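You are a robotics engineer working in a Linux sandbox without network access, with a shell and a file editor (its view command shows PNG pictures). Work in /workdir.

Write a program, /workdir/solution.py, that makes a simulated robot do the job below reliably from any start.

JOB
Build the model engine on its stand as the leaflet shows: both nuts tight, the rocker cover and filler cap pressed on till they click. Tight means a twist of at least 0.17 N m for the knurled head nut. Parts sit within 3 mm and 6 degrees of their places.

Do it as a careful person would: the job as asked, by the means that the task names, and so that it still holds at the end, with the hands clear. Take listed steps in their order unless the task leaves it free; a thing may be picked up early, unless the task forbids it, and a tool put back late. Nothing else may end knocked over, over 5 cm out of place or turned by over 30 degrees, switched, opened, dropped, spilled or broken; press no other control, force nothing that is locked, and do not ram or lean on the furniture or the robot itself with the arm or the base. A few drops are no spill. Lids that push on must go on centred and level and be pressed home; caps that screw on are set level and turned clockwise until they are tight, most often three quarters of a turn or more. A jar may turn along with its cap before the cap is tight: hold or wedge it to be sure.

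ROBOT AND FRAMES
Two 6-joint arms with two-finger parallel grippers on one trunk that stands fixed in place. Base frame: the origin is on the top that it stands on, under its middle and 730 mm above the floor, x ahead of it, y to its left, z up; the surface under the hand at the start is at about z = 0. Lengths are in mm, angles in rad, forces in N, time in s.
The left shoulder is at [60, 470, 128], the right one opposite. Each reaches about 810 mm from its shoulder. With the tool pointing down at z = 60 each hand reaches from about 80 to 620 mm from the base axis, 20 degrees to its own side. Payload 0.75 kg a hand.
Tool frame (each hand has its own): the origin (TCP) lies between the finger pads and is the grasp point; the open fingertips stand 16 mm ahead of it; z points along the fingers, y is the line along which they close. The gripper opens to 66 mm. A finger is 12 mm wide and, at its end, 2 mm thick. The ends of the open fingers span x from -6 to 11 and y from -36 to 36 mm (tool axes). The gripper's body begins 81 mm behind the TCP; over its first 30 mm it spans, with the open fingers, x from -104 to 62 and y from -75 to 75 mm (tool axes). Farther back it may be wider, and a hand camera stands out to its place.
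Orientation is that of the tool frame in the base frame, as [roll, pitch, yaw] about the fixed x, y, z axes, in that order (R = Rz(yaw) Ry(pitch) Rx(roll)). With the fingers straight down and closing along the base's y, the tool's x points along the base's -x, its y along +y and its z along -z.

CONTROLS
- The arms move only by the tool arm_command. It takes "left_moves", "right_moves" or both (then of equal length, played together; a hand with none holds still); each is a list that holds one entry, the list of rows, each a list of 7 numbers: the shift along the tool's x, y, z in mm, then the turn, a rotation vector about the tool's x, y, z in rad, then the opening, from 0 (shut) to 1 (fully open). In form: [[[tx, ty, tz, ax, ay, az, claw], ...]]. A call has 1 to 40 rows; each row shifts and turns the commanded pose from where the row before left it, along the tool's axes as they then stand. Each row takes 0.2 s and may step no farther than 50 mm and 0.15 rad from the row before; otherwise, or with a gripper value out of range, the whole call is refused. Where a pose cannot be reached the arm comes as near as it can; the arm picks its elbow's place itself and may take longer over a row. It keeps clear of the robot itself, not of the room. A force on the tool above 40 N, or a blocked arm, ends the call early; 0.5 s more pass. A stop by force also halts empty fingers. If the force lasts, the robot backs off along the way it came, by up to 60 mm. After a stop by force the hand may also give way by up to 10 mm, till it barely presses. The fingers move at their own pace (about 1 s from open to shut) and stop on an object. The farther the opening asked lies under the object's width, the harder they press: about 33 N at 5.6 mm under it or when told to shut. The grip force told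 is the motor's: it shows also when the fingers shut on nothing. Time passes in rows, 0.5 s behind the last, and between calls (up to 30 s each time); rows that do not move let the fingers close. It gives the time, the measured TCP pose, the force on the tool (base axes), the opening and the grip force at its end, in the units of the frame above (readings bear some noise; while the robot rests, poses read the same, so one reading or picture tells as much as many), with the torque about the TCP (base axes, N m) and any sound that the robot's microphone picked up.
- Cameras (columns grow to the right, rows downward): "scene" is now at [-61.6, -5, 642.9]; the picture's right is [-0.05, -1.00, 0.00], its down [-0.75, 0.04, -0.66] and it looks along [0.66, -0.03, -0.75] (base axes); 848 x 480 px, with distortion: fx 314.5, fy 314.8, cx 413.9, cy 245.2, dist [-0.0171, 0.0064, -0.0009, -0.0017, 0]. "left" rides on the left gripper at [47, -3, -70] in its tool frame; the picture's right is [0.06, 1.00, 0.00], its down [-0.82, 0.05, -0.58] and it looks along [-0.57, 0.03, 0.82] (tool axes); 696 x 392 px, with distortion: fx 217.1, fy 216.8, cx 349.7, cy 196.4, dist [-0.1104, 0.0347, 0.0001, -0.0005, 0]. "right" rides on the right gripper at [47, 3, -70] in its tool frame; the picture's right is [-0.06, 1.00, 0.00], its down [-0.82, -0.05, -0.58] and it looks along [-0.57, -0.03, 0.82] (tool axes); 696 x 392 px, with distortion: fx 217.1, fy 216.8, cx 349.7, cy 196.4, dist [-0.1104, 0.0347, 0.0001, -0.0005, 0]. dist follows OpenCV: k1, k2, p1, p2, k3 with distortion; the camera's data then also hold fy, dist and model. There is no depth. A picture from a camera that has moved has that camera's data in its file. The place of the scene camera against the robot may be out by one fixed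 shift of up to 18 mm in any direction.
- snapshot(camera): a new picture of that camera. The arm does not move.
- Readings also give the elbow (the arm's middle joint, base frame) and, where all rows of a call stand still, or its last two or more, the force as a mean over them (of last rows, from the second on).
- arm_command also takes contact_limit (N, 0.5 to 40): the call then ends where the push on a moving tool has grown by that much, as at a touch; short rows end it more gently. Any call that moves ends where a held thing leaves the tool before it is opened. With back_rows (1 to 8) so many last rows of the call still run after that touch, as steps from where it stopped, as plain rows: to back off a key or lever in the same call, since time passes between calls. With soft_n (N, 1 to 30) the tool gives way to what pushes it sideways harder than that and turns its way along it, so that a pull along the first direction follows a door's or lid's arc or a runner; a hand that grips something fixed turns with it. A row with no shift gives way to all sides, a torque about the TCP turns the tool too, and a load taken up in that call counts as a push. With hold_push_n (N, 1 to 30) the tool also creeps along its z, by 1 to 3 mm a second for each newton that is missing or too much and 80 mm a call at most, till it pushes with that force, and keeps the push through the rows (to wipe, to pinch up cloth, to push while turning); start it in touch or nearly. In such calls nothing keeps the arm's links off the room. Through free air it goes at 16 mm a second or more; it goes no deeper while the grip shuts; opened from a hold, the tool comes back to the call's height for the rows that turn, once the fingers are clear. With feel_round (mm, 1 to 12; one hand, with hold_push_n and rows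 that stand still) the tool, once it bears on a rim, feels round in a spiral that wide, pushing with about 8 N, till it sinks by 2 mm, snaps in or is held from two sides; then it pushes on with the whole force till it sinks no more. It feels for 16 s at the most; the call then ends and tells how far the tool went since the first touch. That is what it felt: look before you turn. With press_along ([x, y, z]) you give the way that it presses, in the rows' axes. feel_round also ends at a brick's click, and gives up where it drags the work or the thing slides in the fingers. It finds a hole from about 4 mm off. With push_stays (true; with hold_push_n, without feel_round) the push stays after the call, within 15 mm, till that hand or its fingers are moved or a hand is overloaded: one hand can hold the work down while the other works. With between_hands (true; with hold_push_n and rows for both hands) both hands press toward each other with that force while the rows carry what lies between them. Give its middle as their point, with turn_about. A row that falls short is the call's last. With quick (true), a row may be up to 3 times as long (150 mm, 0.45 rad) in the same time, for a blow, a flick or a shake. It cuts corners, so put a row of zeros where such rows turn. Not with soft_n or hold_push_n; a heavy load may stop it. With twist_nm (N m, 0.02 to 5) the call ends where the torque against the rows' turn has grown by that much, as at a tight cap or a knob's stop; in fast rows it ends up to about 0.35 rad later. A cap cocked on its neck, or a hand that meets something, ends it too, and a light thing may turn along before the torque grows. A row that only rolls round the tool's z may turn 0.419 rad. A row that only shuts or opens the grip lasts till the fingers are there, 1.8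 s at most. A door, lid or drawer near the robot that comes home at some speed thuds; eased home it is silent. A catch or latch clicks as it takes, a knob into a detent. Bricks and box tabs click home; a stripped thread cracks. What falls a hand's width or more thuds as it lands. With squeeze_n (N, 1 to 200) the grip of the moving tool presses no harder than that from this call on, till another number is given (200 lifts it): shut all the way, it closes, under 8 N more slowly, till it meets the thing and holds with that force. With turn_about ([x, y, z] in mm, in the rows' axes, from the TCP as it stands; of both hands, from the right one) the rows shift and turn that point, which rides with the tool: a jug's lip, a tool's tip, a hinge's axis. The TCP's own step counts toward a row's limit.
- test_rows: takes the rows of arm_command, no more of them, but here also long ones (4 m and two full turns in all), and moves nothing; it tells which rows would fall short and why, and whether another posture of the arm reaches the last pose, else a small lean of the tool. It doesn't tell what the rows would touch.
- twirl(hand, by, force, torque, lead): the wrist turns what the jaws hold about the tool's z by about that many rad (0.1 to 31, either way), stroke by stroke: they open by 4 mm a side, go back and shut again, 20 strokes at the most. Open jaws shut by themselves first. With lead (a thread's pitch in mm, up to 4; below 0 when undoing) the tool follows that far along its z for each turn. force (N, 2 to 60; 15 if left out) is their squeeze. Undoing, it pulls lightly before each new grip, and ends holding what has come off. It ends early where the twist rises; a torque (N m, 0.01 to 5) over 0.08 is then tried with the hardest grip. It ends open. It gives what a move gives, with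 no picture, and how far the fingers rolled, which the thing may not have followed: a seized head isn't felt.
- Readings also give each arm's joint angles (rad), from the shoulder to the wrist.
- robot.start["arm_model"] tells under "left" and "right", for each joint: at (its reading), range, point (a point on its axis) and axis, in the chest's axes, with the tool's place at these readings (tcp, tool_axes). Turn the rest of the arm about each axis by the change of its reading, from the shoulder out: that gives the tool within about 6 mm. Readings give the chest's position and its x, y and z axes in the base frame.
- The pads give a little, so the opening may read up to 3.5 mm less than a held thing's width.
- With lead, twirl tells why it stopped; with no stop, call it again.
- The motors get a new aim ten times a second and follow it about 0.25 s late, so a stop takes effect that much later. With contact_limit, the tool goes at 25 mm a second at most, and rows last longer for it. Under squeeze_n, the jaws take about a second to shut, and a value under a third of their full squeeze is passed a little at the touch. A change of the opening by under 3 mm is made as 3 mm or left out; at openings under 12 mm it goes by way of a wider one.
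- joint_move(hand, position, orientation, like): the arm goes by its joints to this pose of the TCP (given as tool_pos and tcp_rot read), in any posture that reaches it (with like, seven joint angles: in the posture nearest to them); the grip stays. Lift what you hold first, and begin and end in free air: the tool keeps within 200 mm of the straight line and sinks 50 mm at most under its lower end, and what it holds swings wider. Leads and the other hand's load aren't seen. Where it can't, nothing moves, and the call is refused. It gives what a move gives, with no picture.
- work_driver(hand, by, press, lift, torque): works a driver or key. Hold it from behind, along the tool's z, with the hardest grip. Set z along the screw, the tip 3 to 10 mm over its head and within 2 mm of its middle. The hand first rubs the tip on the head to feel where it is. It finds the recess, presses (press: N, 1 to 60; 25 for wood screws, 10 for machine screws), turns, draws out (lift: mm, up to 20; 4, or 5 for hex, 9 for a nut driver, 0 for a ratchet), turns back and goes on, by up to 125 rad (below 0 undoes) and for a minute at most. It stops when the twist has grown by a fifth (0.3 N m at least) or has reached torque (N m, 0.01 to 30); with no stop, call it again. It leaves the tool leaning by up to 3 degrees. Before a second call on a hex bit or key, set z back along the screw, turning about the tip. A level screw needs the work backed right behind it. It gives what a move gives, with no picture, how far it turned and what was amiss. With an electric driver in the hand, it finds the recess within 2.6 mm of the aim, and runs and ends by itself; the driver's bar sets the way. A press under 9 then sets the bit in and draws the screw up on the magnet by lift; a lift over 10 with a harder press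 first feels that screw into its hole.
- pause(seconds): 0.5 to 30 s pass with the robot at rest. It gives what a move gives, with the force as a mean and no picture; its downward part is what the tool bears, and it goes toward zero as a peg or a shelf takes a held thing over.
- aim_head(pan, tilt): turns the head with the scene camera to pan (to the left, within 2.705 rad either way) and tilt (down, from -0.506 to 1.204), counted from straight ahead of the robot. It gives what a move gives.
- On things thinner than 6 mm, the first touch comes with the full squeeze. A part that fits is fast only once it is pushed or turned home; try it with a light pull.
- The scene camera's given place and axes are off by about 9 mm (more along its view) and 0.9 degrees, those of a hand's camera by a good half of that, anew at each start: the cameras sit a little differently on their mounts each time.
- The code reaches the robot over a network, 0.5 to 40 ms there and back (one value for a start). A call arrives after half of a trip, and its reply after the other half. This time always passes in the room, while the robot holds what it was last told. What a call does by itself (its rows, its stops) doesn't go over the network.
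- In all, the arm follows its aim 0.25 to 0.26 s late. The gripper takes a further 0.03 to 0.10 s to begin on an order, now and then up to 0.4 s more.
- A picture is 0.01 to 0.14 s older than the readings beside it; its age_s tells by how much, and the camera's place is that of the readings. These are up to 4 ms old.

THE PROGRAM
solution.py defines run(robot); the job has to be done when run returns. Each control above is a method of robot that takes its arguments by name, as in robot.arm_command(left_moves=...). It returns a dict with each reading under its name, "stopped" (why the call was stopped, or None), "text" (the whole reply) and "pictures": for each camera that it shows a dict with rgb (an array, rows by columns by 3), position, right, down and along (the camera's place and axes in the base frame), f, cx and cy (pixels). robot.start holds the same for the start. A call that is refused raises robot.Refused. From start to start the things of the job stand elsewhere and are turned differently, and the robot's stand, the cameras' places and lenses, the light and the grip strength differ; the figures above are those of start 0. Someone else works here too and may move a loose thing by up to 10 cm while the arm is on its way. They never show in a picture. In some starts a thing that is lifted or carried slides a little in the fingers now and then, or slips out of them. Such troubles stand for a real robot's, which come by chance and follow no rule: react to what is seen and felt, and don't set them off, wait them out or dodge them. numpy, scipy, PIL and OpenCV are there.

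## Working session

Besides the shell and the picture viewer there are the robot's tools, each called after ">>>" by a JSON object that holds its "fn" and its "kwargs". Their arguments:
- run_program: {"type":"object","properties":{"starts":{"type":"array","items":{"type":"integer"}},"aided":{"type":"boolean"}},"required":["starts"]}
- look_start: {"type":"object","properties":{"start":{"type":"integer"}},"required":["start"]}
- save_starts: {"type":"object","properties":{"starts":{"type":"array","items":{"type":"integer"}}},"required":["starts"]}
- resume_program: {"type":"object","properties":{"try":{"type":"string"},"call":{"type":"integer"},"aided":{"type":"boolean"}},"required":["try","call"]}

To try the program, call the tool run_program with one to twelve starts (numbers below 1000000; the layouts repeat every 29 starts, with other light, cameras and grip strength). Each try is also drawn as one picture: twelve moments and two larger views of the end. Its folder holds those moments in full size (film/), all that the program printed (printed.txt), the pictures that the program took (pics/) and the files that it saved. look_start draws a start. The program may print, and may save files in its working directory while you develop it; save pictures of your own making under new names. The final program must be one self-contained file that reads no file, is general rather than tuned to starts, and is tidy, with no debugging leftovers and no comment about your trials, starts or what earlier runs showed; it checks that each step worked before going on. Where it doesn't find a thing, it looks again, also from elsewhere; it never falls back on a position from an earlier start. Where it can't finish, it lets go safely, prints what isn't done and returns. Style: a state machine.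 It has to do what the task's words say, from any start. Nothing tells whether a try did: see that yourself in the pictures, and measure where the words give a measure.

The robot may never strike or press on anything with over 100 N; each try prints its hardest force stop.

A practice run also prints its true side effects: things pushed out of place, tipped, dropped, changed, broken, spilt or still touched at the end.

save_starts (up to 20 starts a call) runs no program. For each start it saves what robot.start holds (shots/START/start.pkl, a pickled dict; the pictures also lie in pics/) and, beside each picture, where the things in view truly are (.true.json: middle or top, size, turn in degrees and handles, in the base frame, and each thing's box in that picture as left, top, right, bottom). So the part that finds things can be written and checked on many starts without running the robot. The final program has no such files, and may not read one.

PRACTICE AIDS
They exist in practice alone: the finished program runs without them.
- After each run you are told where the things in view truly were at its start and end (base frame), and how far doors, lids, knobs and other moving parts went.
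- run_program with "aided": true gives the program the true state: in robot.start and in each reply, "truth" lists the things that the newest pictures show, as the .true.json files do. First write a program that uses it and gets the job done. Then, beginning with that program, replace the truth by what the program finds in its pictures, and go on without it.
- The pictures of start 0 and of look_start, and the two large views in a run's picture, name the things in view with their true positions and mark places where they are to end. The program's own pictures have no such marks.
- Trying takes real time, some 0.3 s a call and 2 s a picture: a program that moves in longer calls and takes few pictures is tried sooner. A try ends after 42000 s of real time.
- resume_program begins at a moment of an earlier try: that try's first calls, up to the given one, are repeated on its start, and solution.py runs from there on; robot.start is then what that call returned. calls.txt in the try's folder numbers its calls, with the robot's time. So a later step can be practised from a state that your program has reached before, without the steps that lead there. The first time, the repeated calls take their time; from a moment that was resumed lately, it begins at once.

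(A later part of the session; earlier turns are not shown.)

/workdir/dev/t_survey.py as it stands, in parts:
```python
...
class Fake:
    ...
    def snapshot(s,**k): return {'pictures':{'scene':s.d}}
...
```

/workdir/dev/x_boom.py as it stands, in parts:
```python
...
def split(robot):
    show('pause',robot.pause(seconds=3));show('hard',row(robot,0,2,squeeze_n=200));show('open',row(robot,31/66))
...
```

View /workdir/pics/a.png

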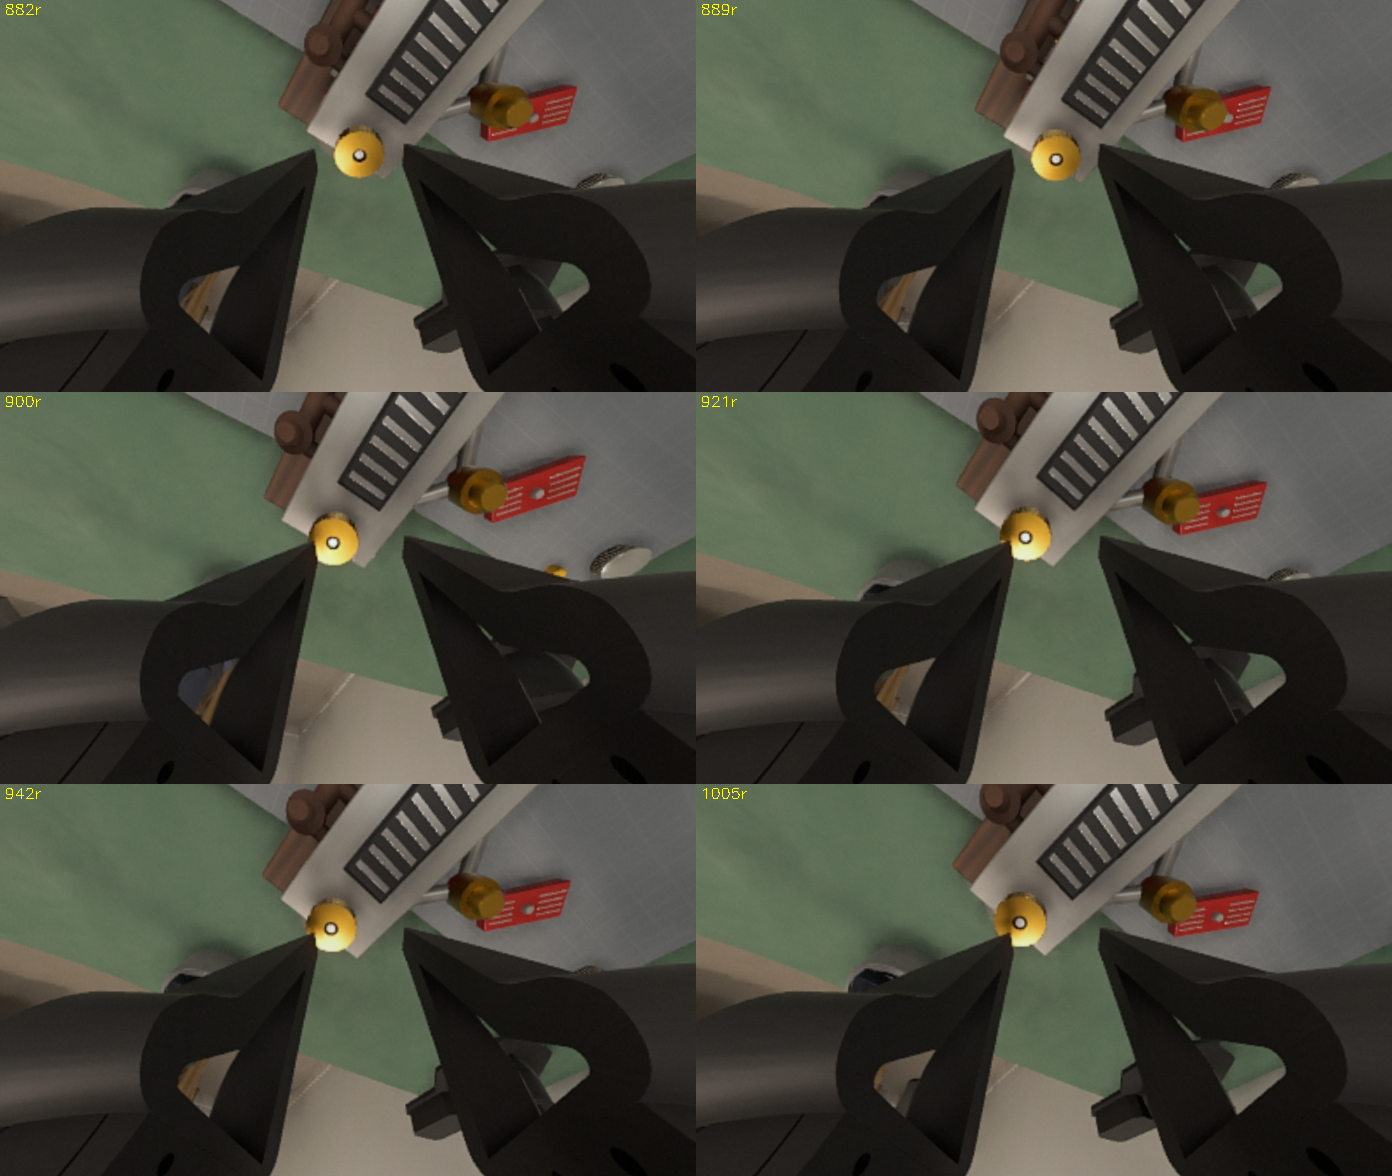

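```bash
cd /workdir && cat src/h_world.py && cat src/f_picture.py
```

```text
from g_arm import *
# ----------------------------------------------------------------------------
# The world: where the parts are believed to be, kept up to date by looking
# ----------------------------------------------------------------------------


NUDGED, SHIFTED = spread((3, 3, 0.3), (0.2, 0.2, 2)), spread((30, 30, 0.5), (0.3, 0.3, 10))
ROLLED = spread((4, 4, 1), (1, 1, 4))


class Part(Frame):
    need = 0.4      # the share of its edges that has to agree with a picture
    as_laid = True  # whether it can be taken to stand the way it was laid out

    def __init__(self, belief, kind):
        super().__init__(belief)
        self.kind, self.name = kind, kind.name
        self.found = self.mounted = False
        self.oversize = Oversize(belief, 0.25 / np.ptp(kind.shape.rows[:, :3], axis=0).max())

    def seen_from(self, camera):
        """The pose at which its shape should show, and its twist for a change of each state."""
        relative, slope = self.belief.between(camera, self)
        nearer = inverse(relative)[:3, 3] - self.kind.height / 2 * Z
        slope[:3, self.oversize.slots] += nearer[:, None]
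        return relative @ pose(self.oversize.share * nearer), slope

    def seat_at(self, spot, sigma):
        self.put(self.parent, self.kind.most_like(spot, self.local), sigma)
        self.mounted = True

    @property
    def shape(self):
        return self.mounted and self.kind.sunk or self.kind.shape_at(self.world)

    @property
    def middle(self):
        return apply(self.world, self.kind.height / 2 * Z)

    @property
    def pivot(self):
        """The axes in which it has leeway: those of the fingertips that hold it, or level ones on the table."""
        if self.held:
            return inverse(self.local) @ pose(12 * Z)
        return pose(self.kind.height / 2 * Z, self.world[:3, :3].T) if self.parent is GROUND else np.eye(4)

    @property
    def held(self):
        return isinstance(self.parent, TrueTool)


class View:
    """A picture with the camera that took it."""

    def __init__(self, world, camera, data):
        self.world, self.camera, self.picture = world, camera, Picture(data)
        self.fits = {}
        into = inverse(camera.world)
        for arm in world.arms:
            tool = into @ arm.tool.world
            pieces = [apply(tool, finger_points(arm.width, side)) for side in (-1, 1)]
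            if arm.camera is not camera:
                pieces += [apply(tool, corners) for corners in PALM.pieces()]
                joints = apply(into, arm.linkage.chain(arm.motors)[1])
                pieces += [(joints[i:i + 2, None] + lattice(*[(-28, 28)] * 3)).reshape(-1, 3) for i in (1, 2)]
            for corners in pieces:
                self.picture.paint(self.picture.blocked, corners, 4)

    def others(self, part):
        into = inverse(self.camera.world)
        open_host = part.parent if part and part.kind.sunk else None
        return [(other.shape, into @ other.world, 1.0) for other in self.world.present()
                if other not in (part, open_host)]

    def match(self, part, leeway=None):
        """Fits a part where it is believed to be, with more leeway if it may have moved."""
        relative, slope = part.seen_from(self.camera)
        loose = adjoint(part.pivot) * (0 if leeway is None else leeway)
        doubt = slope @ part.belief.cover @ slope.T + loose @ loose.T
        return best_fit(self.picture, part.shape, relative, doubt, self.others(part))

    def vouched_for(self, part):
        """Whether a large part that is mounted on it shows clearly where it should."""
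        fits = (self.match(other) for other in self.world.present() if other.parent is part and other.kind.spans_studs)
        return any(fit.count > 50 and fit.share > 0.7 and fit.surprise < 3 for fit in fits)

    def shows(self, part):
        return part in self.fits and self.fits[part].good

    def track(self, part, leeway=None, need=0.0):
        """Takes in where a part shows, and tells whether it did."""
        fit, moved = self.match(part), False
        if leeway is not None and fit.count >= Fit.FEWEST and (fit.share < 0.7 or fit.surprise > 4):
            loose = self.match(part, leeway)
            better = loose.share > (0.93 if fit.surprise > 4.5 else 1.35 if part.held else 1.15) * fit.share
            telling = loose.count >= max(0.5 * fit.count, min(40, fit.outline.facing / 4))
            if better and telling and not self.vouched_for(part):
                fit, moved = loose, True
        self.fits[part] = fit
        fit.good = bool(fit.share > max(need, part.need) + 0.1 * (fit.surprise > 4.5))
        if not fit.good:
            return False
        belief = self.world.belief
        if moved:
            part.loosen(leeway, part.pivot)
        if fit.surprise > 4.5:
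            belief.cover[part.slots, part.slots] += np.outer(fit.shift, fit.shift) / 4
            self.camera.loosen(spread(0.05, 0.03))
            self.camera.parent.relax()
        belief.update(part.seen_from(self.camera)[1], fit.weight, fit.pull)
        return True


class World:
    def __init__(self, robot):
        self.robot, self.belief = robot, Belief()
        self.arms = [Arm(robot, side, self.belief) for side in ('left', 'right')]
        self.scene, self.whites = Frame(self.belief), {}
        self.board, self.leaflet, self.stand = (Part(self.belief, kind) for kind in (BOARD, LEAFLET, STAND))
        self.parts = [Part(self.belief, kind) for kind in KINDS for _ in kind.seats]
        for arm in self.arms:
            self.check_mount(arm, robot.start['pictures'][arm.side])

    def present(self):
        return [part for part in [self.stand] + self.parts if part.found or part.mounted]

    def named(self, name):
        return next(part for part in [self.stand] + self.parts if part.name == name)

    def check_mount(self, arm, data):
        """Learns how a hand camera really sits from where its own fingers show."""
        relative, slope = self.belief.between(arm.camera, arm.tool)
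        fit = best_fit(Picture(data), fingers_shape(arm.width), relative, slope @ self.belief.cover @ slope.T, ())
        if fit.share > 0.6:
            self.belief.update(slope, fit.weight, fit.pull)
        return fit.share > 0.6

    def view(self, arm=None):
        name = arm.side if arm else 'scene'
        data = self.robot.snapshot(camera=name)['pictures'][name]
        if arm:
            arm.stands_at(camera_pose(data) @ inverse(arm.mount))
        return View(self, arm.camera if arm else self.scene, data)

    def look(self, arm, *focus):
        """Takes a picture, and takes in the parts in focus, each with its leeway, and then the large ones nearby."""
        view = self.view(arm)
        for sought in focus:
            view.track(*sought)
        for part in self.present():
            near = arm is None or length(part.middle - view.camera.world[:3, 3]) < 300
            if near and part.kind.ways != ROUND and not part.held and part not in view.fits:
                view.track(part, None, 0.5)
        return view

    def floor_at(self, place):
        return BOARD_TOP * (np.abs(apply(inverse(self.board.world), place)[..., :2]) < BOARD_HALF).all(-1)

    def edge_near(self, place):
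        """The way out over the board's nearest edge, and how far beyond it a place lies."""
        local = apply(inverse(self.board.world), place)[:2]
        beyond = np.abs(local) - BOARD_HALF
        return self.board.world[:3, beyond.argmax()] * np.sign(local[beyond.argmax()]), beyond.max()
from e_belief import *
# ----------------------------------------------------------------------------
# Pictures, and fitting a shape to one
# ----------------------------------------------------------------------------


def sample(image, pixels, how=cv2.INTER_LINEAR):
    return cv2.remap(image, np.asarray(pixels, np.float32), None, how, borderMode=cv2.BORDER_REPLICATE)


def contrast(change, inks):
    """How strongly a change of colour goes the way of each ink."""
    return np.where(inks == ANY, 0.8 * np.sqrt(np.einsum('...c,...c', change, change)),
                    1.7 * np.einsum('...c,...c', change, INKS[inks].astype(np.float32)))


class Picture:
    def __init__(self, data):
        self.rgb = cv2.GaussianBlur(np.asarray(data['rgb'], np.float32), (0, 0), 0.6)
        self.focal = np.array([data['f'], data.get('fy', data['f'])])
        self.middle = np.array([data['cx'], data['cy']])
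        self.dist = np.array(data.get('dist', np.zeros(5)), float)
        self.size = np.array(self.rgb.shape[1::-1])
        self.blocked = np.zeros(self.rgb.shape[:2], np.uint8)
        self.slopes = {}

    def project(self, points):
        x, y = (np.clip(points[..., i] / np.maximum(points[..., 2], 1e-3), -4, 4) for i in (0, 1))
        k1, k2, p1, p2, k3 = self.dist
        r = x * x + y * y
        radial = 1 + r * (k1 + r * (k2 + r * k3))
        return np.stack([x * radial + 2 * p1 * x * y + p2 * (r + 2 * x * x),
                         y * radial + 2 * p2 * x * y + p1 * (r + 2 * y * y)], -1) * self.focal + self.middle

    def rays(self, pixels):
        flat = (np.reshape(pixels, (-1, 1, 2)) - self.middle) / self.focal
        flat = cv2.undistortPointsIter(flat, np.eye(3), self.dist, None, None, (cv2.TERM_CRITERIA_COUNT, 30, 0))
        return np.c_[flat[:, 0], np.ones(len(flat))]

    def shows(self, points):
        """Which points of the camera's frame are in the picture and not behind the robot."""
        pixels = self.project(points)
        inside = (points[..., 2] > 10) & (pixels > 4).all(-1) & (pixels < self.size - 5).all(-1)
        column, row = pixels[inside].round().astype(int).T
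        inside[inside] = self.blocked[row, column] == 0
        return inside

    def paint(self, mask, corners, grow=0):
        """Marks where a convex piece shows."""
        corners = corners[corners[:, 2] > 1]
        if len(corners) > 2:
            hull = cv2.convexHull((8 * np.clip(self.project(corners), -3000, 3000)).round().astype(np.int32))
            cv2.fillConvexPoly(mask, hull, 1, shift=3)
            if grow:
                cv2.polylines(mask, [hull], True, 1, 2 * grow, shift=3)

    def slope(self, blur):
        if blur not in self.slopes:
            soft = cv2.GaussianBlur(np.sqrt(self.rgb), (0, 0), blur)
            self.slopes[blur] = [cv2.Sobel(soft, -1, 1 - i, i, scale=np.hypot(blur, 1) / 8) for i in (0, 1)]
        return self.slopes[blur]

    def edge_offsets(self, pixels, normals, inks, reach):
        """How far along each normal the likeliest edge lies, and how clear it is (0 to 1)."""
        steps = np.arange(-2 * np.ceil(reach + 1), 2 * np.ceil(reach + 1) + 1) / 2
        track = pixels[:, None] + normals[:, None] * steps[:, None]
        aside = normals[:, None, ::-1] * (1, -1)
        colour = sum(sample(self.rgb, track + k * aside, cv2.INTER_CUBIC) for k in (-1, 0, 1)) / 3
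        fall = np.maximum(contrast(colour[:, :-2] - colour[:, 2:], inks[:, None]), 0)
        before, at, after = fall[:, :-2], fall[:, 1:-1], fall[:, 2:]
        merit = np.sqrt(at) * np.exp(-0.5 * (steps[2:-2] / reach) ** 2) * ((at > before) & (at >= after))
        best = np.arange(len(pixels)), merit.argmax(1)
        between = (before - after)[best] / np.minimum((before - 2 * at + after)[best], -1e-6) / 4
        clear = np.clip((at[best] - 3) / (3 + 0.07 * colour.mean((1, 2))), 0, 1) * (merit[best] > 0)
        return steps[2:-2][best[1]] + np.clip(between, -0.5, 0.5), clear


class Outline:
    """A shape's visible edge points in a picture, and how they move with a twist of the shape."""

    def __init__(self, picture, shape, relative, others):
        eye = inverse(relative)[:3, 3]
        points, shown = shape.edges(eye)
        shown[shown] = ~shape.hides(points[shown] + unit(eye - points[shown]), eye, -0.7)
        self.facing = shown.sum()
        shown &= picture.shows(apply(relative, points))
        for other, placed, grow in others:
            into = inverse(placed)
            shown[shown] = ~other.hides(apply(into @ relative, points[shown] + 2 * unit(eye - points[shown])),
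                                        into[:3, 3], grow)
        self.picture, self.points, self.rows = picture, points[shown], shape.rows[shown]
        self.inks = self.rows[:, 13].astype(int)
        self.place(relative)

    def place(self, relative):
        seen = apply(relative, self.points)
        self.pixels = self.picture.project(seen)
        shift = (self.picture.project(seen + 0.01 * relative[:3, :3].T[:, None]) - self.pixels).transpose(1, 2, 0) * 100
        self.motion = np.concatenate([shift, cross(self.points[:, None], shift)], 2)
        self.normals = unit(np.einsum('nij,nj->ni', shift, self.rows[:, 3:6]))[:, ::-1] * (-1, 1)
        self.scale = self.picture.focal[0] / length(seen)

    def scores(self, pixels, pick, blur):
        """How well the picked points lie on edges of their kind, for many sets of pixels."""
        gx, gy = (sample(g, pixels) for g in self.picture.slope(blur))
        nx, ny = self.normals[pick].astype(np.float32).T[..., None]
        askew = gx * ny - gy * nx
        along = contrast(-gx * nx - gy * ny, self.inks[pick]) - 0.7 * np.sqrt(np.einsum('...c,...c', askew, askew))
        return np.clip(along / 0.8, 0, 1).mean(1)


def widened(doubt):
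    return 1.5 * doubt + np.diag(spread(0.6, 0.4) ** 2)


class Fit:
    """A shape drawn onto the edges of a picture from a first guess, and held back by a prior."""

    FEWEST = 14
    good = False

    def __init__(self, picture, shape, prior, doubt, guess, others, reaches):
        self.relative, self.share, self.count, self.surprise = guess, 0.0, 0, 0.0
        stiffness = np.linalg.inv(widened(doubt))
        for turn, reach in enumerate(reaches):
            if turn % 2 == 0:
                self.outline = outline = Outline(picture, shape, self.relative, others)
                self.count = len(outline.points)
                if self.count < self.FEWEST:
                    return
                edge = np.unique(outline.rows[:, 14], return_inverse=True)[1]
                noise = 0.3 ** 2 + np.bincount(edge)[edge] / 3 * (0.2 ** 2 + (0.1 * outline.scale) ** 2)
            outline.place(self.relative)
            offsets, clear = picture.edge_offsets(outline.pixels, outline.normals, outline.inks, reach)
            slope = np.einsum('ni,nij->nj', outline.normals, outline.motion)
            drift, step = twist_of(inverse(prior) @ self.relative), np.zeros(6)
            for tolerance in reach * np.array([1.0, 0.6, 0.5]):
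                trust = clear / (1 + ((offsets - slope @ step) / tolerance) ** 2) ** 2 / noise
                self.weight, pull = slope.T @ (slope * trust[:, None]), slope.T @ (trust * offsets)
                step = np.linalg.solve(self.weight + stiffness, pull - stiffness @ drift)
            self.relative = self.relative @ nudge(step)
        self.shift = twist_of(inverse(prior) @ self.relative)
        self.pull = (self.weight + stiffness) @ self.shift
        self.hits = clear * np.exp(-0.5 * ((offsets - slope @ step) / (0.55 + 0.1 * outline.scale)) ** 2)
        self.share = self.hits.mean()
        self.allow_for_flaws()
        change = np.linalg.solve(np.eye(6) + self.weight @ doubt, self.pull)
        self.surprise = np.sqrt(max(change @ doubt @ change, 0))

    def allow_for_flaws(self):
        """No shape is exact, so its pose is trusted only so far, and less where few of its edges agree."""
        middle = self.outline.points.mean(0)
        size = np.sqrt(((self.outline.points - middle) ** 2).sum(1).mean())
        slip = (0.05 + 0.1 / self.outline.scale.mean()) / max(self.share, 0.1)
        view = inverse(self.relative)[:3, 3] - middle
        root = adjoint(pose(middle)) @ np.c_[np.diag([1, 1, 1] + [2 / size] * 3), np.r_[0.7 * view / size, NIL]] * slip
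        damping = np.linalg.inv(np.eye(6) + self.weight @ root @ root.T)
        self.weight, self.pull = damping @ self.weight, damping @ self.pull


def best_fit(picture, shape, prior, doubt, others):
    """Tries a grid of poses over all that the prior allows, and refines the best few."""
    outline = Outline(picture, shape, prior, others)
    count = len(outline.points)
    if count < Fit.FEWEST:
        return Fit(picture, shape, prior, doubt, prior, others, (1.5,))
    sizes, axes = np.linalg.eigh(widened(doubt))
    root = axes * np.sqrt(np.maximum(sizes, 0))
    _, sway, modes = np.linalg.svd(outline.motion.reshape(-1, 6) @ root / np.sqrt(count), full_matrices=False)
    if sway[0] < 1.3:
        return Fit(picture, shape, prior, doubt, prior, others, (3, 2, 1.5))
    step = 1.5
    while np.prod(2 * np.round(2.7 * sway / step) + 1) > 6000:
        step *= 1.15
    levels = [np.arange(-n, n + 1) * step for n in np.round(2.7 * sway / step)]
    grid = lattice(*levels)
    grid = grid[length(grid / (sway + 1e-9)) < 3.4]
    twists = grid / (sway + 1e-9) @ modes @ root.T
    pick = np.unique(np.linspace(0, count - 1, 110).astype(int))
    moved = outline.points[pick] @ Rotation.from_rotvec(twists[:, 3:]).as_matrix().transpose(0, 2, 1)
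    scores = outline.scores(picture.project(apply(prior, moved + twists[:, None, :3])), pick, max(1, round(step / 2.5)))
    scores -= 0.003 * length(grid / (sway + 1e-9)) ** 2
    fits, top = [], scores.max()
    while not fits or (len(fits) < 3 and scores.max() > max(0.75 * top, 0)):
        best = scores.argmax()
        fits.append(Fit(picture, shape, prior, doubt, prior @ nudge(twists[best]), others,
                        (step + 2, step + 1, 3, 2, 1.5)))
        scores[length(grid - grid[best]) < 2.1 * step] = -1
    return max(fits, key=lambda fit: fit.share * min(1, fit.count / (0.7 * count)) - 0.003 * fit.surprise ** 2)
```

```bash
cd /workdir && cat src/e_belief.py && cat dev/harness.py dev/x_job.py
```

```text
from d_linkage import *
# ----------------------------------------------------------------------------
# Belief: one Kalman filter over the arms' errors, the cameras' mounts and the parts
# ----------------------------------------------------------------------------

STATES = 192


def spread(shift, turn):
    """Standard deviations of a twist from mm and degrees, each one number or three."""
    return np.r_[np.broadcast_to(shift, 3), np.broadcast_to(turn, 3) * DEG]


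class Belief:
    def __init__(self):
        self.cover = np.zeros((STATES, STATES))
        self.members = []

    def enrol(self, member, count):
        first = self.members[-1].slots.stop if self.members else 0
        self.members.append(member)
        return slice(first, first + count)

    def forget(self, slots, sigma):
        self.cover[slots] = self.cover[:, slots] = 0
        self.cover[slots, slots] = np.diag(np.square(sigma))

    def between(self, outer, inner):
        """The pose of one frame in another, and its twist for a change of each state."""
        (a, da), (b, db) = outer.locate(), inner.locate()
        relative = inverse(a) @ b
        return relative, db - adjoint(inverse(relative)) @ da

    def doubt(self, outer, inner):
        slope = self.between(outer, inner)[1]
        return slope @ self.cover @ slope.T

    def update(self, slope, weight, pull):
        """Takes in a measurement of slope @ state, given as its weight and weight @ innovation."""
        gain = self.cover @ slope.T @ np.linalg.inv(np.eye(len(pull)) + weight @ slope @ self.cover @ slope.T)
        change = gain @ pull
        self.cover -= gain @ weight @ (slope @ self.cover)
        self.cover = (self.cover + self.cover.T) / 2
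        for member in self.members:
            member.correct(change[member.slots])


class Ground:
    world = np.eye(4)

    def locate(self):
        return self.world, np.zeros((6, STATES))

    def relax(self):
        pass


GROUND = Ground()


class Frame:
    """An uncertain pose that rides on another frame."""

    def __init__(self, belief, parent=GROUND, local=np.eye(4), sigma=np.zeros(6)):
        self.belief, self.slots = belief, belief.enrol(self, 6)
        self.put(parent, local, sigma)

    def put(self, parent, local, sigma):
        self.parent, self.local = parent, local
        self.belief.forget(self.slots, sigma)

    def correct(self, change):
        self.local = self.local @ nudge(change)

    @property
    def world(self):
        return self.parent.world @ self.local

    def locate(self):
        outer, slope = self.parent.locate()
        slope = adjoint(inverse(self.local)) @ slope
        slope[:, self.slots] += np.eye(6)
        return outer @ self.local, slope

    def hand_to(self, parent):
        self.local, slope = self.belief.between(parent, self)
        self.parent = parent
        carry = np.eye(STATES)
        carry[self.slots] = slope
        self.belief.cover = carry @ self.belief.cover @ carry.T

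    def loosen(self, sigma, about=np.eye(4)):
        """Allows for a move since it was last seen, along and about the axes of a pose in its own frame."""
        root = adjoint(about) * sigma
        self.belief.cover[self.slots, self.slots] += root @ root.T

    def pin(self, outer, relative, sigma, about=np.eye(4)):
        """Takes in that it stands at a pose in another frame, to within sigma."""
        now, slope = self.belief.between(outer, self)
        weight = np.diag(1 / np.square(sigma))
        self.belief.update(adjoint(inverse(about)) @ slope, weight,
                           weight @ twist_of(inverse(now @ about) @ relative @ about))


class Oversize:
    """By what share a part looks larger than its shape, and so nearer than it is."""

    def __init__(self, belief, sigma):
        self.belief, self.slots, self.sigma, self.share = belief, belief.enrol(self, 1), sigma, 0.0
        self.loosen()

    def loosen(self, by=1.0):
        self.belief.cover[self.slots, self.slots] += (by * self.sigma) ** 2

    def correct(self, change):
        self.share += change[0]


class TrueTool:
    """Where the fingers really are: the motors' angles plus fixed offsets, sag under gravity and play."""

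    OFFSET = np.array([1.2, 1.2, 1.5, 2.5, 2.5, 2.5]) * DEG
    SAG = np.array([0, 0.3, 0.4, 1.0, 1.0, 0]) * DEG
    PLAY = np.array([0.05, 0.05, 0.07, 0.2, 0.2, 0.12]) * DEG

    def __init__(self, belief, linkage):
        self.belief, self.linkage = belief, linkage
        self.base = Frame(belief, sigma=spread(0.7, 0.1))
        self.slots = belief.enrol(self, 18)
        self.errors, self.motors = np.zeros((3, 6)), np.zeros(6)
        belief.forget(self.slots, np.r_[self.OFFSET, self.SAG, self.PLAY])

    def correct(self, change):
        self.errors += change.reshape(3, 6)

    def moved_to(self, motors):
        if np.abs(motors - self.motors).max() > 1e-6:
            self.motors, self.errors[2] = motors, 0
            self.belief.forget(slice(self.slots.stop - 6, self.slots.stop), self.PLAY)

    def relax(self):
        """Lets the errors be learnt afresh to some degree."""
        self.belief.cover[self.slots, self.slots] += np.diag(np.r_[0.1 * self.OFFSET, 0.1 * self.SAG, self.PLAY] ** 2)

    def error_at(self, q):
        return self.errors[0] + self.errors[1] * self.linkage.levers(q) + self.errors[2]

    def world_at(self, motors):
        return self.base.world @ self.linkage.tool(motors + self.error_at(motors))

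    @property
    def world(self):
        return self.world_at(self.motors)

    def locate(self):
        q = self.motors + self.error_at(self.motors)
        tool, jacobian = self.linkage.tool(q), self.linkage.jacobian(q)
        base, slope = self.base.locate()
        slope = adjoint(inverse(tool)) @ slope
        slope[:, self.slots] = np.hstack([jacobian, jacobian * self.linkage.levers(self.motors), jacobian])
        return base @ tool, slope

    def motors_for(self, world):
        """The motor angles that truly put the tool at a pose."""
        q = self.linkage.angles(inverse(self.base.world) @ world)
        return q - self.error_at(q - self.errors[0])
import sys,pickle,time,os,traceback,glob
import numpy as np
sys.path.append('/workdir/src')
import h_world as hw
np.set_printoptions(suppress=True,linewidth=220,precision=1)
class Rec:
    def __init__(s,robot,n=0):
        s._r=robot;s.Refused=robot.Refused;s.n=n;s.calls=[];s.views=[];s.truth=robot.start.get('truth') or [];s.start={k:v for k,v in robot.start.items() if k!='truth'};s.clock=robot.start.get('clock',0);s.t0=time.time()
    def __getattr__(s,name):
        if name.startswith('_'): raise AttributeError(name)
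        def f(**k):
            s.n+=1;t0=time.time()
            try: r=dict(getattr(s._r,name)(**k))
            except s.Refused as e: print(f'  [{s.n}] REFUSED',name,e);raise
            t=r.pop('truth',None)
            if t and name=='snapshot': s.truth=t
            s.clock=r.get('clock',s.clock);s.calls.append((s.n,name,k,{a:b for a,b in r.items() if a!='pictures'},t,time.time()-t0))
            extra={a:b for a,b in r.items() if not a.startswith(('left','right','chest','head','clock','text','pictures','stopped','stops so','taken','every row'))}
            if r.get('stopped') or extra: print(f'  [{s.n}] {name}',r.get('stopped'),extra)
            return r
        return f
    def __reduce__(s): return (current,())
REC=[None]
def current(): return REC[0]
_vi=hw.View.__init__
def vi(self,world,camera,data):
    _vi(self,world,camera,data);r=REC[0]
    if r is not None:
        flush();r.last=(r.n,'scene' if camera is world.scene else [a.side for a in world.arms if a.camera is camera][0],self)
def flush():
    r=REC[0];l=r.__dict__.pop('last',None)
    if l: r.views.append((l[0],l[1],[(p.name,f.outline.pixels.astype('f4'),getattr(f,'hits',None),f.share,f.surprise,f.relative,getattr(f,'good',None)) for p,f in l[2].fits.items() if f.count>=14],l[2].camera.world))
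hw.View.__init__=vi
def fits(v): return ' '.join(f'{p.name[-6:]}:{f.count},{f.share:.2f},{f.surprise:.1f}'+('' if getattr(f,'good',1) else '!') for p,f in v.fits.items() if f.count>=14)
def checkpoint(obj): os.makedirs('ck',exist_ok=True);pickle.dump(obj,open(f'ck/{REC[0].n}.pkl','wb'))
def main(robot,body,resume=None):
    sys.stdout=open('log.txt','w',buffering=1);r=REC[0]=Rec(robot,resume[1] if resume else 0)
    try: body(r,pickle.load(open(f'/workdir/runs/{resume[0]}/ck/{resume[1]}.pkl','rb')) if resume else None)
    except Exception: traceback.print_exc(file=sys.stdout);print('CRASH',file=sys.__stdout__)
    flush();pickle.dump((r.calls,r.views),open('rec.pkl','wb'));print('END',r.n,r.clock,round(time.time()-r.t0),round(time.process_time()))
from harness import *
from m_job import *
import harness,m_job
from mech import tname,tpose
def truth(p):
    r=REC[0];c=p.middle;ts=[t for t in r.truth if tname(t['name'])==p.name]
    me=f"me {apply(p.world,(-8*(p.name=='stand'),3.5*(p.name=='head'),p.kind.height/2))} z{p.world[2,3]:.1f} y{bearing(p.world[:3,0])/DEG:.1f} T{tilt_of(p.world)/DEG:.1f}"
    if not ts: return me
    t=min(ts,key=lambda t:length(t['centre']-c));return me+f" | true {t['centre']} {t['foot_top_z']} y{t['yaw']} T{t['tilt']}"
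_look=World.look
def look(s,arm,*focus):
    v=_look(s,arm,*focus);print(f'  [{REC[0].n}] look {arm.side[0] if arm else "s"}',fits(v));return v
World.look=look
_adopt=Scout.adopt
def adopt(s,v,b):
    p=_adopt(s,v,b);print(f'  ADOPT {p.name} {b.merit:.2f}',p.found,truth(p));return p
Scout.adopt=adopt
_insp=Scout.inspect
def inspect(s,place): print('  inspect',place.place);return _insp(s,place)
Scout.inspect=inspect
STOP=[None]
def wrapped(name):
    f=getattr(Job,name)
    def g(s):
        r=REC[0];h=s.handling
        if r.calls and r.calls[-1][1] in('snapshot','arm_command','pause','test_rows'): checkpoint((s,name))
        print(f'== [{r.n}] t={r.clock:.0f} real={time.time()-r.t0:.0f} {name.upper()}',s.steps[0][0].name if s.steps else '',truth(h.part) if h else '')
        if name=='pick': m=h.move;print(f'   move {h.part.name} {m.arm.side} cost {m.cost:.1f} mounts {m.mounts} lean {[round(180-tilt_of(e@m.grasp.tool)/DEG) for e in (m.start,m.goal)]} goal {m.goal[:3,3]} T{tilt_of(m.goal)/DEG:.0f}')
        if STOP[0] and STOP[0](s,name): print('STOPPED BY TEST');return None
        return f(s)
    g.__name__=name;setattr(Job,name,g)
for n in 'survey calibrate search choose pick drag set_down insert push screw tighten check recover finish review'.split():
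    if hasattr(Job,n): wrapped(n)
def relink(job):
    K={k.name:k for k in KINDS+[STAND,BOARD,LEAFLET]};w=job.world
    for p in w.parts+[w.stand,w.board,w.leaflet]: p.kind=K[p.name]
    for m in w.belief.members:
        if isinstance(getattr(m,'parent',None),Ground): m.parent=GROUND
    al=[(k,s) for k in KINDS for s in k.seats];job.steps=al[len(al)-len(job.steps):]
    if job.handling: job.handling.kind=job.handling.part.kind
    fresh=Job.__new__(Job)
    for k,v in getattr(Job,'DEV_DEFAULTS',{}).items(): job.__dict__.setdefault(k,v)
def body(robot,obj):
    job,name=obj or (Job(robot),'survey')
    if obj: relink(job)
    job.run(getattr(job,name))
    print('LEFT',[k.name for k,_ in job.steps],job.trouble,file=sys.__stdout__)
```

```bash
cd /workdir && cmp solution.py sol_070.py && cat > solution.py <<'E'
def run(robot):
    s = robot.start
    print({k: v for k, v in s.items() if k.startswith('right') or k in ('stopped', 'clock', 'heard')})
    r = robot.snapshot(camera='right')
    for t in r.get('truth') or []:
        if 'stand' in t['name'] or 'nut' in t['name']:
            print(t['name'], t['centre'], t['yaw'], t['tilt'])
E
```

```text
(no output)
```

>>> {"fn": "resume_program", "kwargs": {"try": "070_start498", "call": 894, "aided": true}}

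```text
start 498: the program ran to its end; ended at 1026 s after 1 calls; force stops 0; side effects: head nut is still touched; picture: runs/071_start498/film.png
truly, at the start (base frame, mm): engine display stand middle [259.0, -91.0, 69.0], turned -170.0 degrees; model engine block middle [433.0, -74.0, 30.0], turned 77.0 degrees; model piston middle [517.0, 294.0, 21.0], turned -101.0 degrees; model piston middle [374.0, 61.0, 21.0], turned -173.0 degrees; model piston middle [235.0, 20.0, 21.0], turned -78.0 degrees; model piston middle [243.0, 217.0, 21.0], turned 91.0 degrees; model head gasket middle [392.0, 165.0, 19.0], turned -90.0 degrees; model cylinder head middle [461.0, -252.0, 28.0], turned -90.0 degrees; model air cleaner middle [265.0, -386.0, 18.0], turned -114.0 degrees; model exhaust stack middle [382.0, -416.0, 39.0], turned -176.0 degrees; model radiator core middle [452.0, 283.0, 54.0], turned -90.0 degrees; model oil filter middle [302.0, 279.0, 26.0], turned 116.0 degrees; knurled head nut middle [247.0, 140.0, 16.0], turned -87.0 degrees; knurled head nut middle [517.0, -371.0, 16.0], turned 173.0 degrees; model rocker cover middle [269.0, -221.0, 21.0], turned 137.0 degrees; model filler cap middle [223.0, -332.0, 16.0], turned 22.0 degrees
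truly, at the end (base frame, mm): engine display stand middle [249.0, -75.0, 68.0], turned 173.0 degrees; model engine block middle [240.0, -73.0, 73.0], turned -7.0 degrees; model piston middle [253.0, -75.0, 74.0], turned 170.0 degrees; model piston middle [203.0, -69.0, 80.0], turned -115.0 degrees; model piston middle [228.0, -72.0, 74.0], turned 111.0 degrees; model head gasket middle [240.0, -73.0, 95.0], turned 173.0 degrees; model cylinder head middle [239.0, -77.0, 115.0], turned 173.0 degrees; model air cleaner middle [265.0, -386.0, 18.0], turned -114.0 degrees; model exhaust stack middle [382.0, -416.0, 39.0], turned -176.0 degrees; model radiator core middle [337.0, -86.0, 70.0], turned -7.0 degrees; model oil filter middle [298.0, -39.0, 42.0], turned 83.0 degrees; knurled head nut middle [296.0, -81.0, 123.0], turned -103.0 degrees; knurled head nut middle [184.0, -67.0, 122.0], turned 155.0 degrees; model rocker cover middle [269.0, -221.0, 21.0], turned 137.0 degrees; model filler cap middle [223.0, -332.0, 16.0], turned 22.0 degrees; engine project board middle [362.0, -47.0, 12.0], turned -90.0 degrees
{'stopped': 'stopped (right hand): the held thing left the tool; the commanded pose is now the measured one', 'clock': 1025.6, 'right_tool_pos': [190.0, -79.7, 135.6], 'right_tcp_rot': [-3.091, -0.028, -1.504], 'right_wrist_force': [2.2, 2.8, 2.1], 'right_moment': [-0.07, 0.06, -0.02], 'right_width': 0.0, 'right_finger_force': 0.6, 'right_joint angles': [1.278, 0.215, 0.0, 1.604, -0.059, 1.332, -0.347], 'right_elbow': [95.2, -353.2, 408.0]}
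engine display stand [249.0, -75.0, 68.0] 173.0 1
knurled head nut [296.0, -81.0, 123.0] -103.0 1
knurled head nut [184.0, -67.0, 122.0] 155.0 1
```

```bash
cd /workdir && cp sol_070.py solution.py && cat > dev/t_nutlook.py <<'E'
import glob,re,sys,numpy as np
rows={'nut':[], 'push':[]}
for f in sorted(glob.glob('/workdir/runs/0[4-9]*_start*/log.txt')):
    state=None
    for l in open(f):
        if l.startswith('=='): state=l.split()[4]
        elif ' look ' in l and state in('SCREW','TIGHTEN','PUSH'):
            d={m[0].strip():(int(m[1]),float(m[2]),float(m[3]),m[4]=='') for m in re.findall(r'([a-z ]+):(\d+),([\d.]+),([\d.]+)(!?)',l.split(' look ')[1][2:])}
            rows['push' if state=='PUSH' else 'nut'].append((f.split('/')[-2],l.split()[0],d))
for what,names in(('nut',('nut','head','stand')),('push',('block','stand'))):
    R=rows[what];print(what,len(R))
    for n in names:
        s=np.array([r[2].get(n,(0,0,0,0))[:3] for r in R])
        print(' ',n,'count',np.percentile(s[:,0],[0,1,5,50]),'share',np.percentile(s[:,1],[0,.5,1,2,5,10,50]).round(2),'surprise',np.percentile(s[:,2],[50,90,99,100]).round(1))
print('weak nut looks')
for r in rows['nut']:
    if r[2].get('nut',(0,0))[1]<0.45 or r[2].get('head',(0,0))[1]<0.5: print(r[0],r[1],{k:v[:3] for k,v in r[2].items() if k in('nut','head','stand')})
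print('weak push looks')
for r in rows['push']:
    if r[2].get('block',(0,0))[1]<0.55: print(r[0],r[1],{k:v[:3] for k,v in r[2].items() if k in('block','stand')})
E
python3 dev/t_nutlook.py > /tmp/o.txt; head -50 /tmp/o.txt; wc -l /tmp/o.txt; grep -A12 'weak push' /tmp/o.txt; grep -l 'held thing left' runs/0[4-6]*/log.txt | wc -l; awk 'FNR==1{s=""} /^==/{s=$5} /held thing left/ && (s=="SCREW"||s=="TIGHTEN"){print FILENAME,s,$1,$2}' runs/0[3-6]*/log.txt; awk 'FNR==1{s=""} /^==/{s=$5} /^Setback/ && (s=="SCREW"||s=="TIGHTEN"||s=="PUSH"){print FILENAME,s,$0}' runs/0[4-6]*/log.txt
```

```text
nut 1597
  nut count [45. 53. 54. 54.] share [0.12 0.56 0.6  0.64 0.68 0.71 0.8 ] surprise [1.  2.6 3.4 6.3]
  head count [ 72.  82.  93. 134.] share [0.06 0.55 0.57 0.57 0.59 0.62 0.74] surprise [1.  1.8 3.4 6.4]
  stand count [ 0.  0.  0. 51.] share [0.   0.   0.   0.   0.   0.   0.64] surprise [0.6 1.4 3.  4.4]
push 441
  block count [ 96.  100.4 113.  189. ] share [0.55 0.57 0.57 0.59 0.61 0.62 0.7 ] surprise [1.6 2.8 3.9 6.9]
  stand count [ 57.   61.8  74.  121. ] share [0.42 0.47 0.47 0.5  0.53 0.55 0.68] surprise [0.7 1.2 1.5 2.1]
weak nut looks
058_start445 [833] {'stand': (17, 0.75, 0.6), 'nut': (55, 0.14, 1.1), 'head': (154, 0.06, 0.0)}
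058_start445 [840] {'nut': (54, 0.14, 2.1), 'head': (166, 0.11, 3.4)}
058_start445 [847] {'nut': (54, 0.12, 1.9), 'head': (169, 0.18, 4.1)}
058_start445 [856] {'nut': (54, 0.12, 1.9), 'head': (172, 0.19, 4.7)}
weak push looks
13 /tmp/o.txt
weak push looks
30
runs/040_start140/log.txt SCREW [878] arm_command
runs/041_start127/log.txt SCREW [728] arm_command
runs/050_start263/log.txt SCREW [864] arm_command
runs/051_start301/log.txt SCREW [749] arm_command
runs/058_start438/log.txt SCREW [646] arm_command
runs/058_start438/log.txt SCREW Setback: stopped
runs/058_start446/log.txt SCREW [787] arm_command
runs/064_start458/log.txt SCREW [622] arm_command
runs/064_start459/log.txt SCREW [634] joint_move
runs/064_start459/log.txt SCREW [782] arm_command
runs/040_start125/log.txt SCREW Setback: the fingers did not get round the nut
runs/041_start146/log.txt PUSH Setback: stopped in row 3 (right hand): the force on the tool passed its limit at 40 N (the readings are from after the stop); the commanded pose is now the measured one
runs/042_start148/log.txt PUSH Setback: no finger can reach into the bore
runs/042_start165/log.txt PUSH Setback: no finger can reach into the bore
runs/058_start438/log.txt SCREW Setback: stopped in row 1 (right hand): the held thing left the tool; the commanded pose is now the measured one
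runs/058_start445/log.txt TIGHTEN Setback: the fingers did not close on the nut
runs/058_start445/log.txt SCREW Setback: the fingers did not close on the nut
runs/058_start445/log.txt SCREW Setback: the fingers did not close on the nut
runs/058_start445/log.txt SCREW Setback: the fingers did not close on the nut
```

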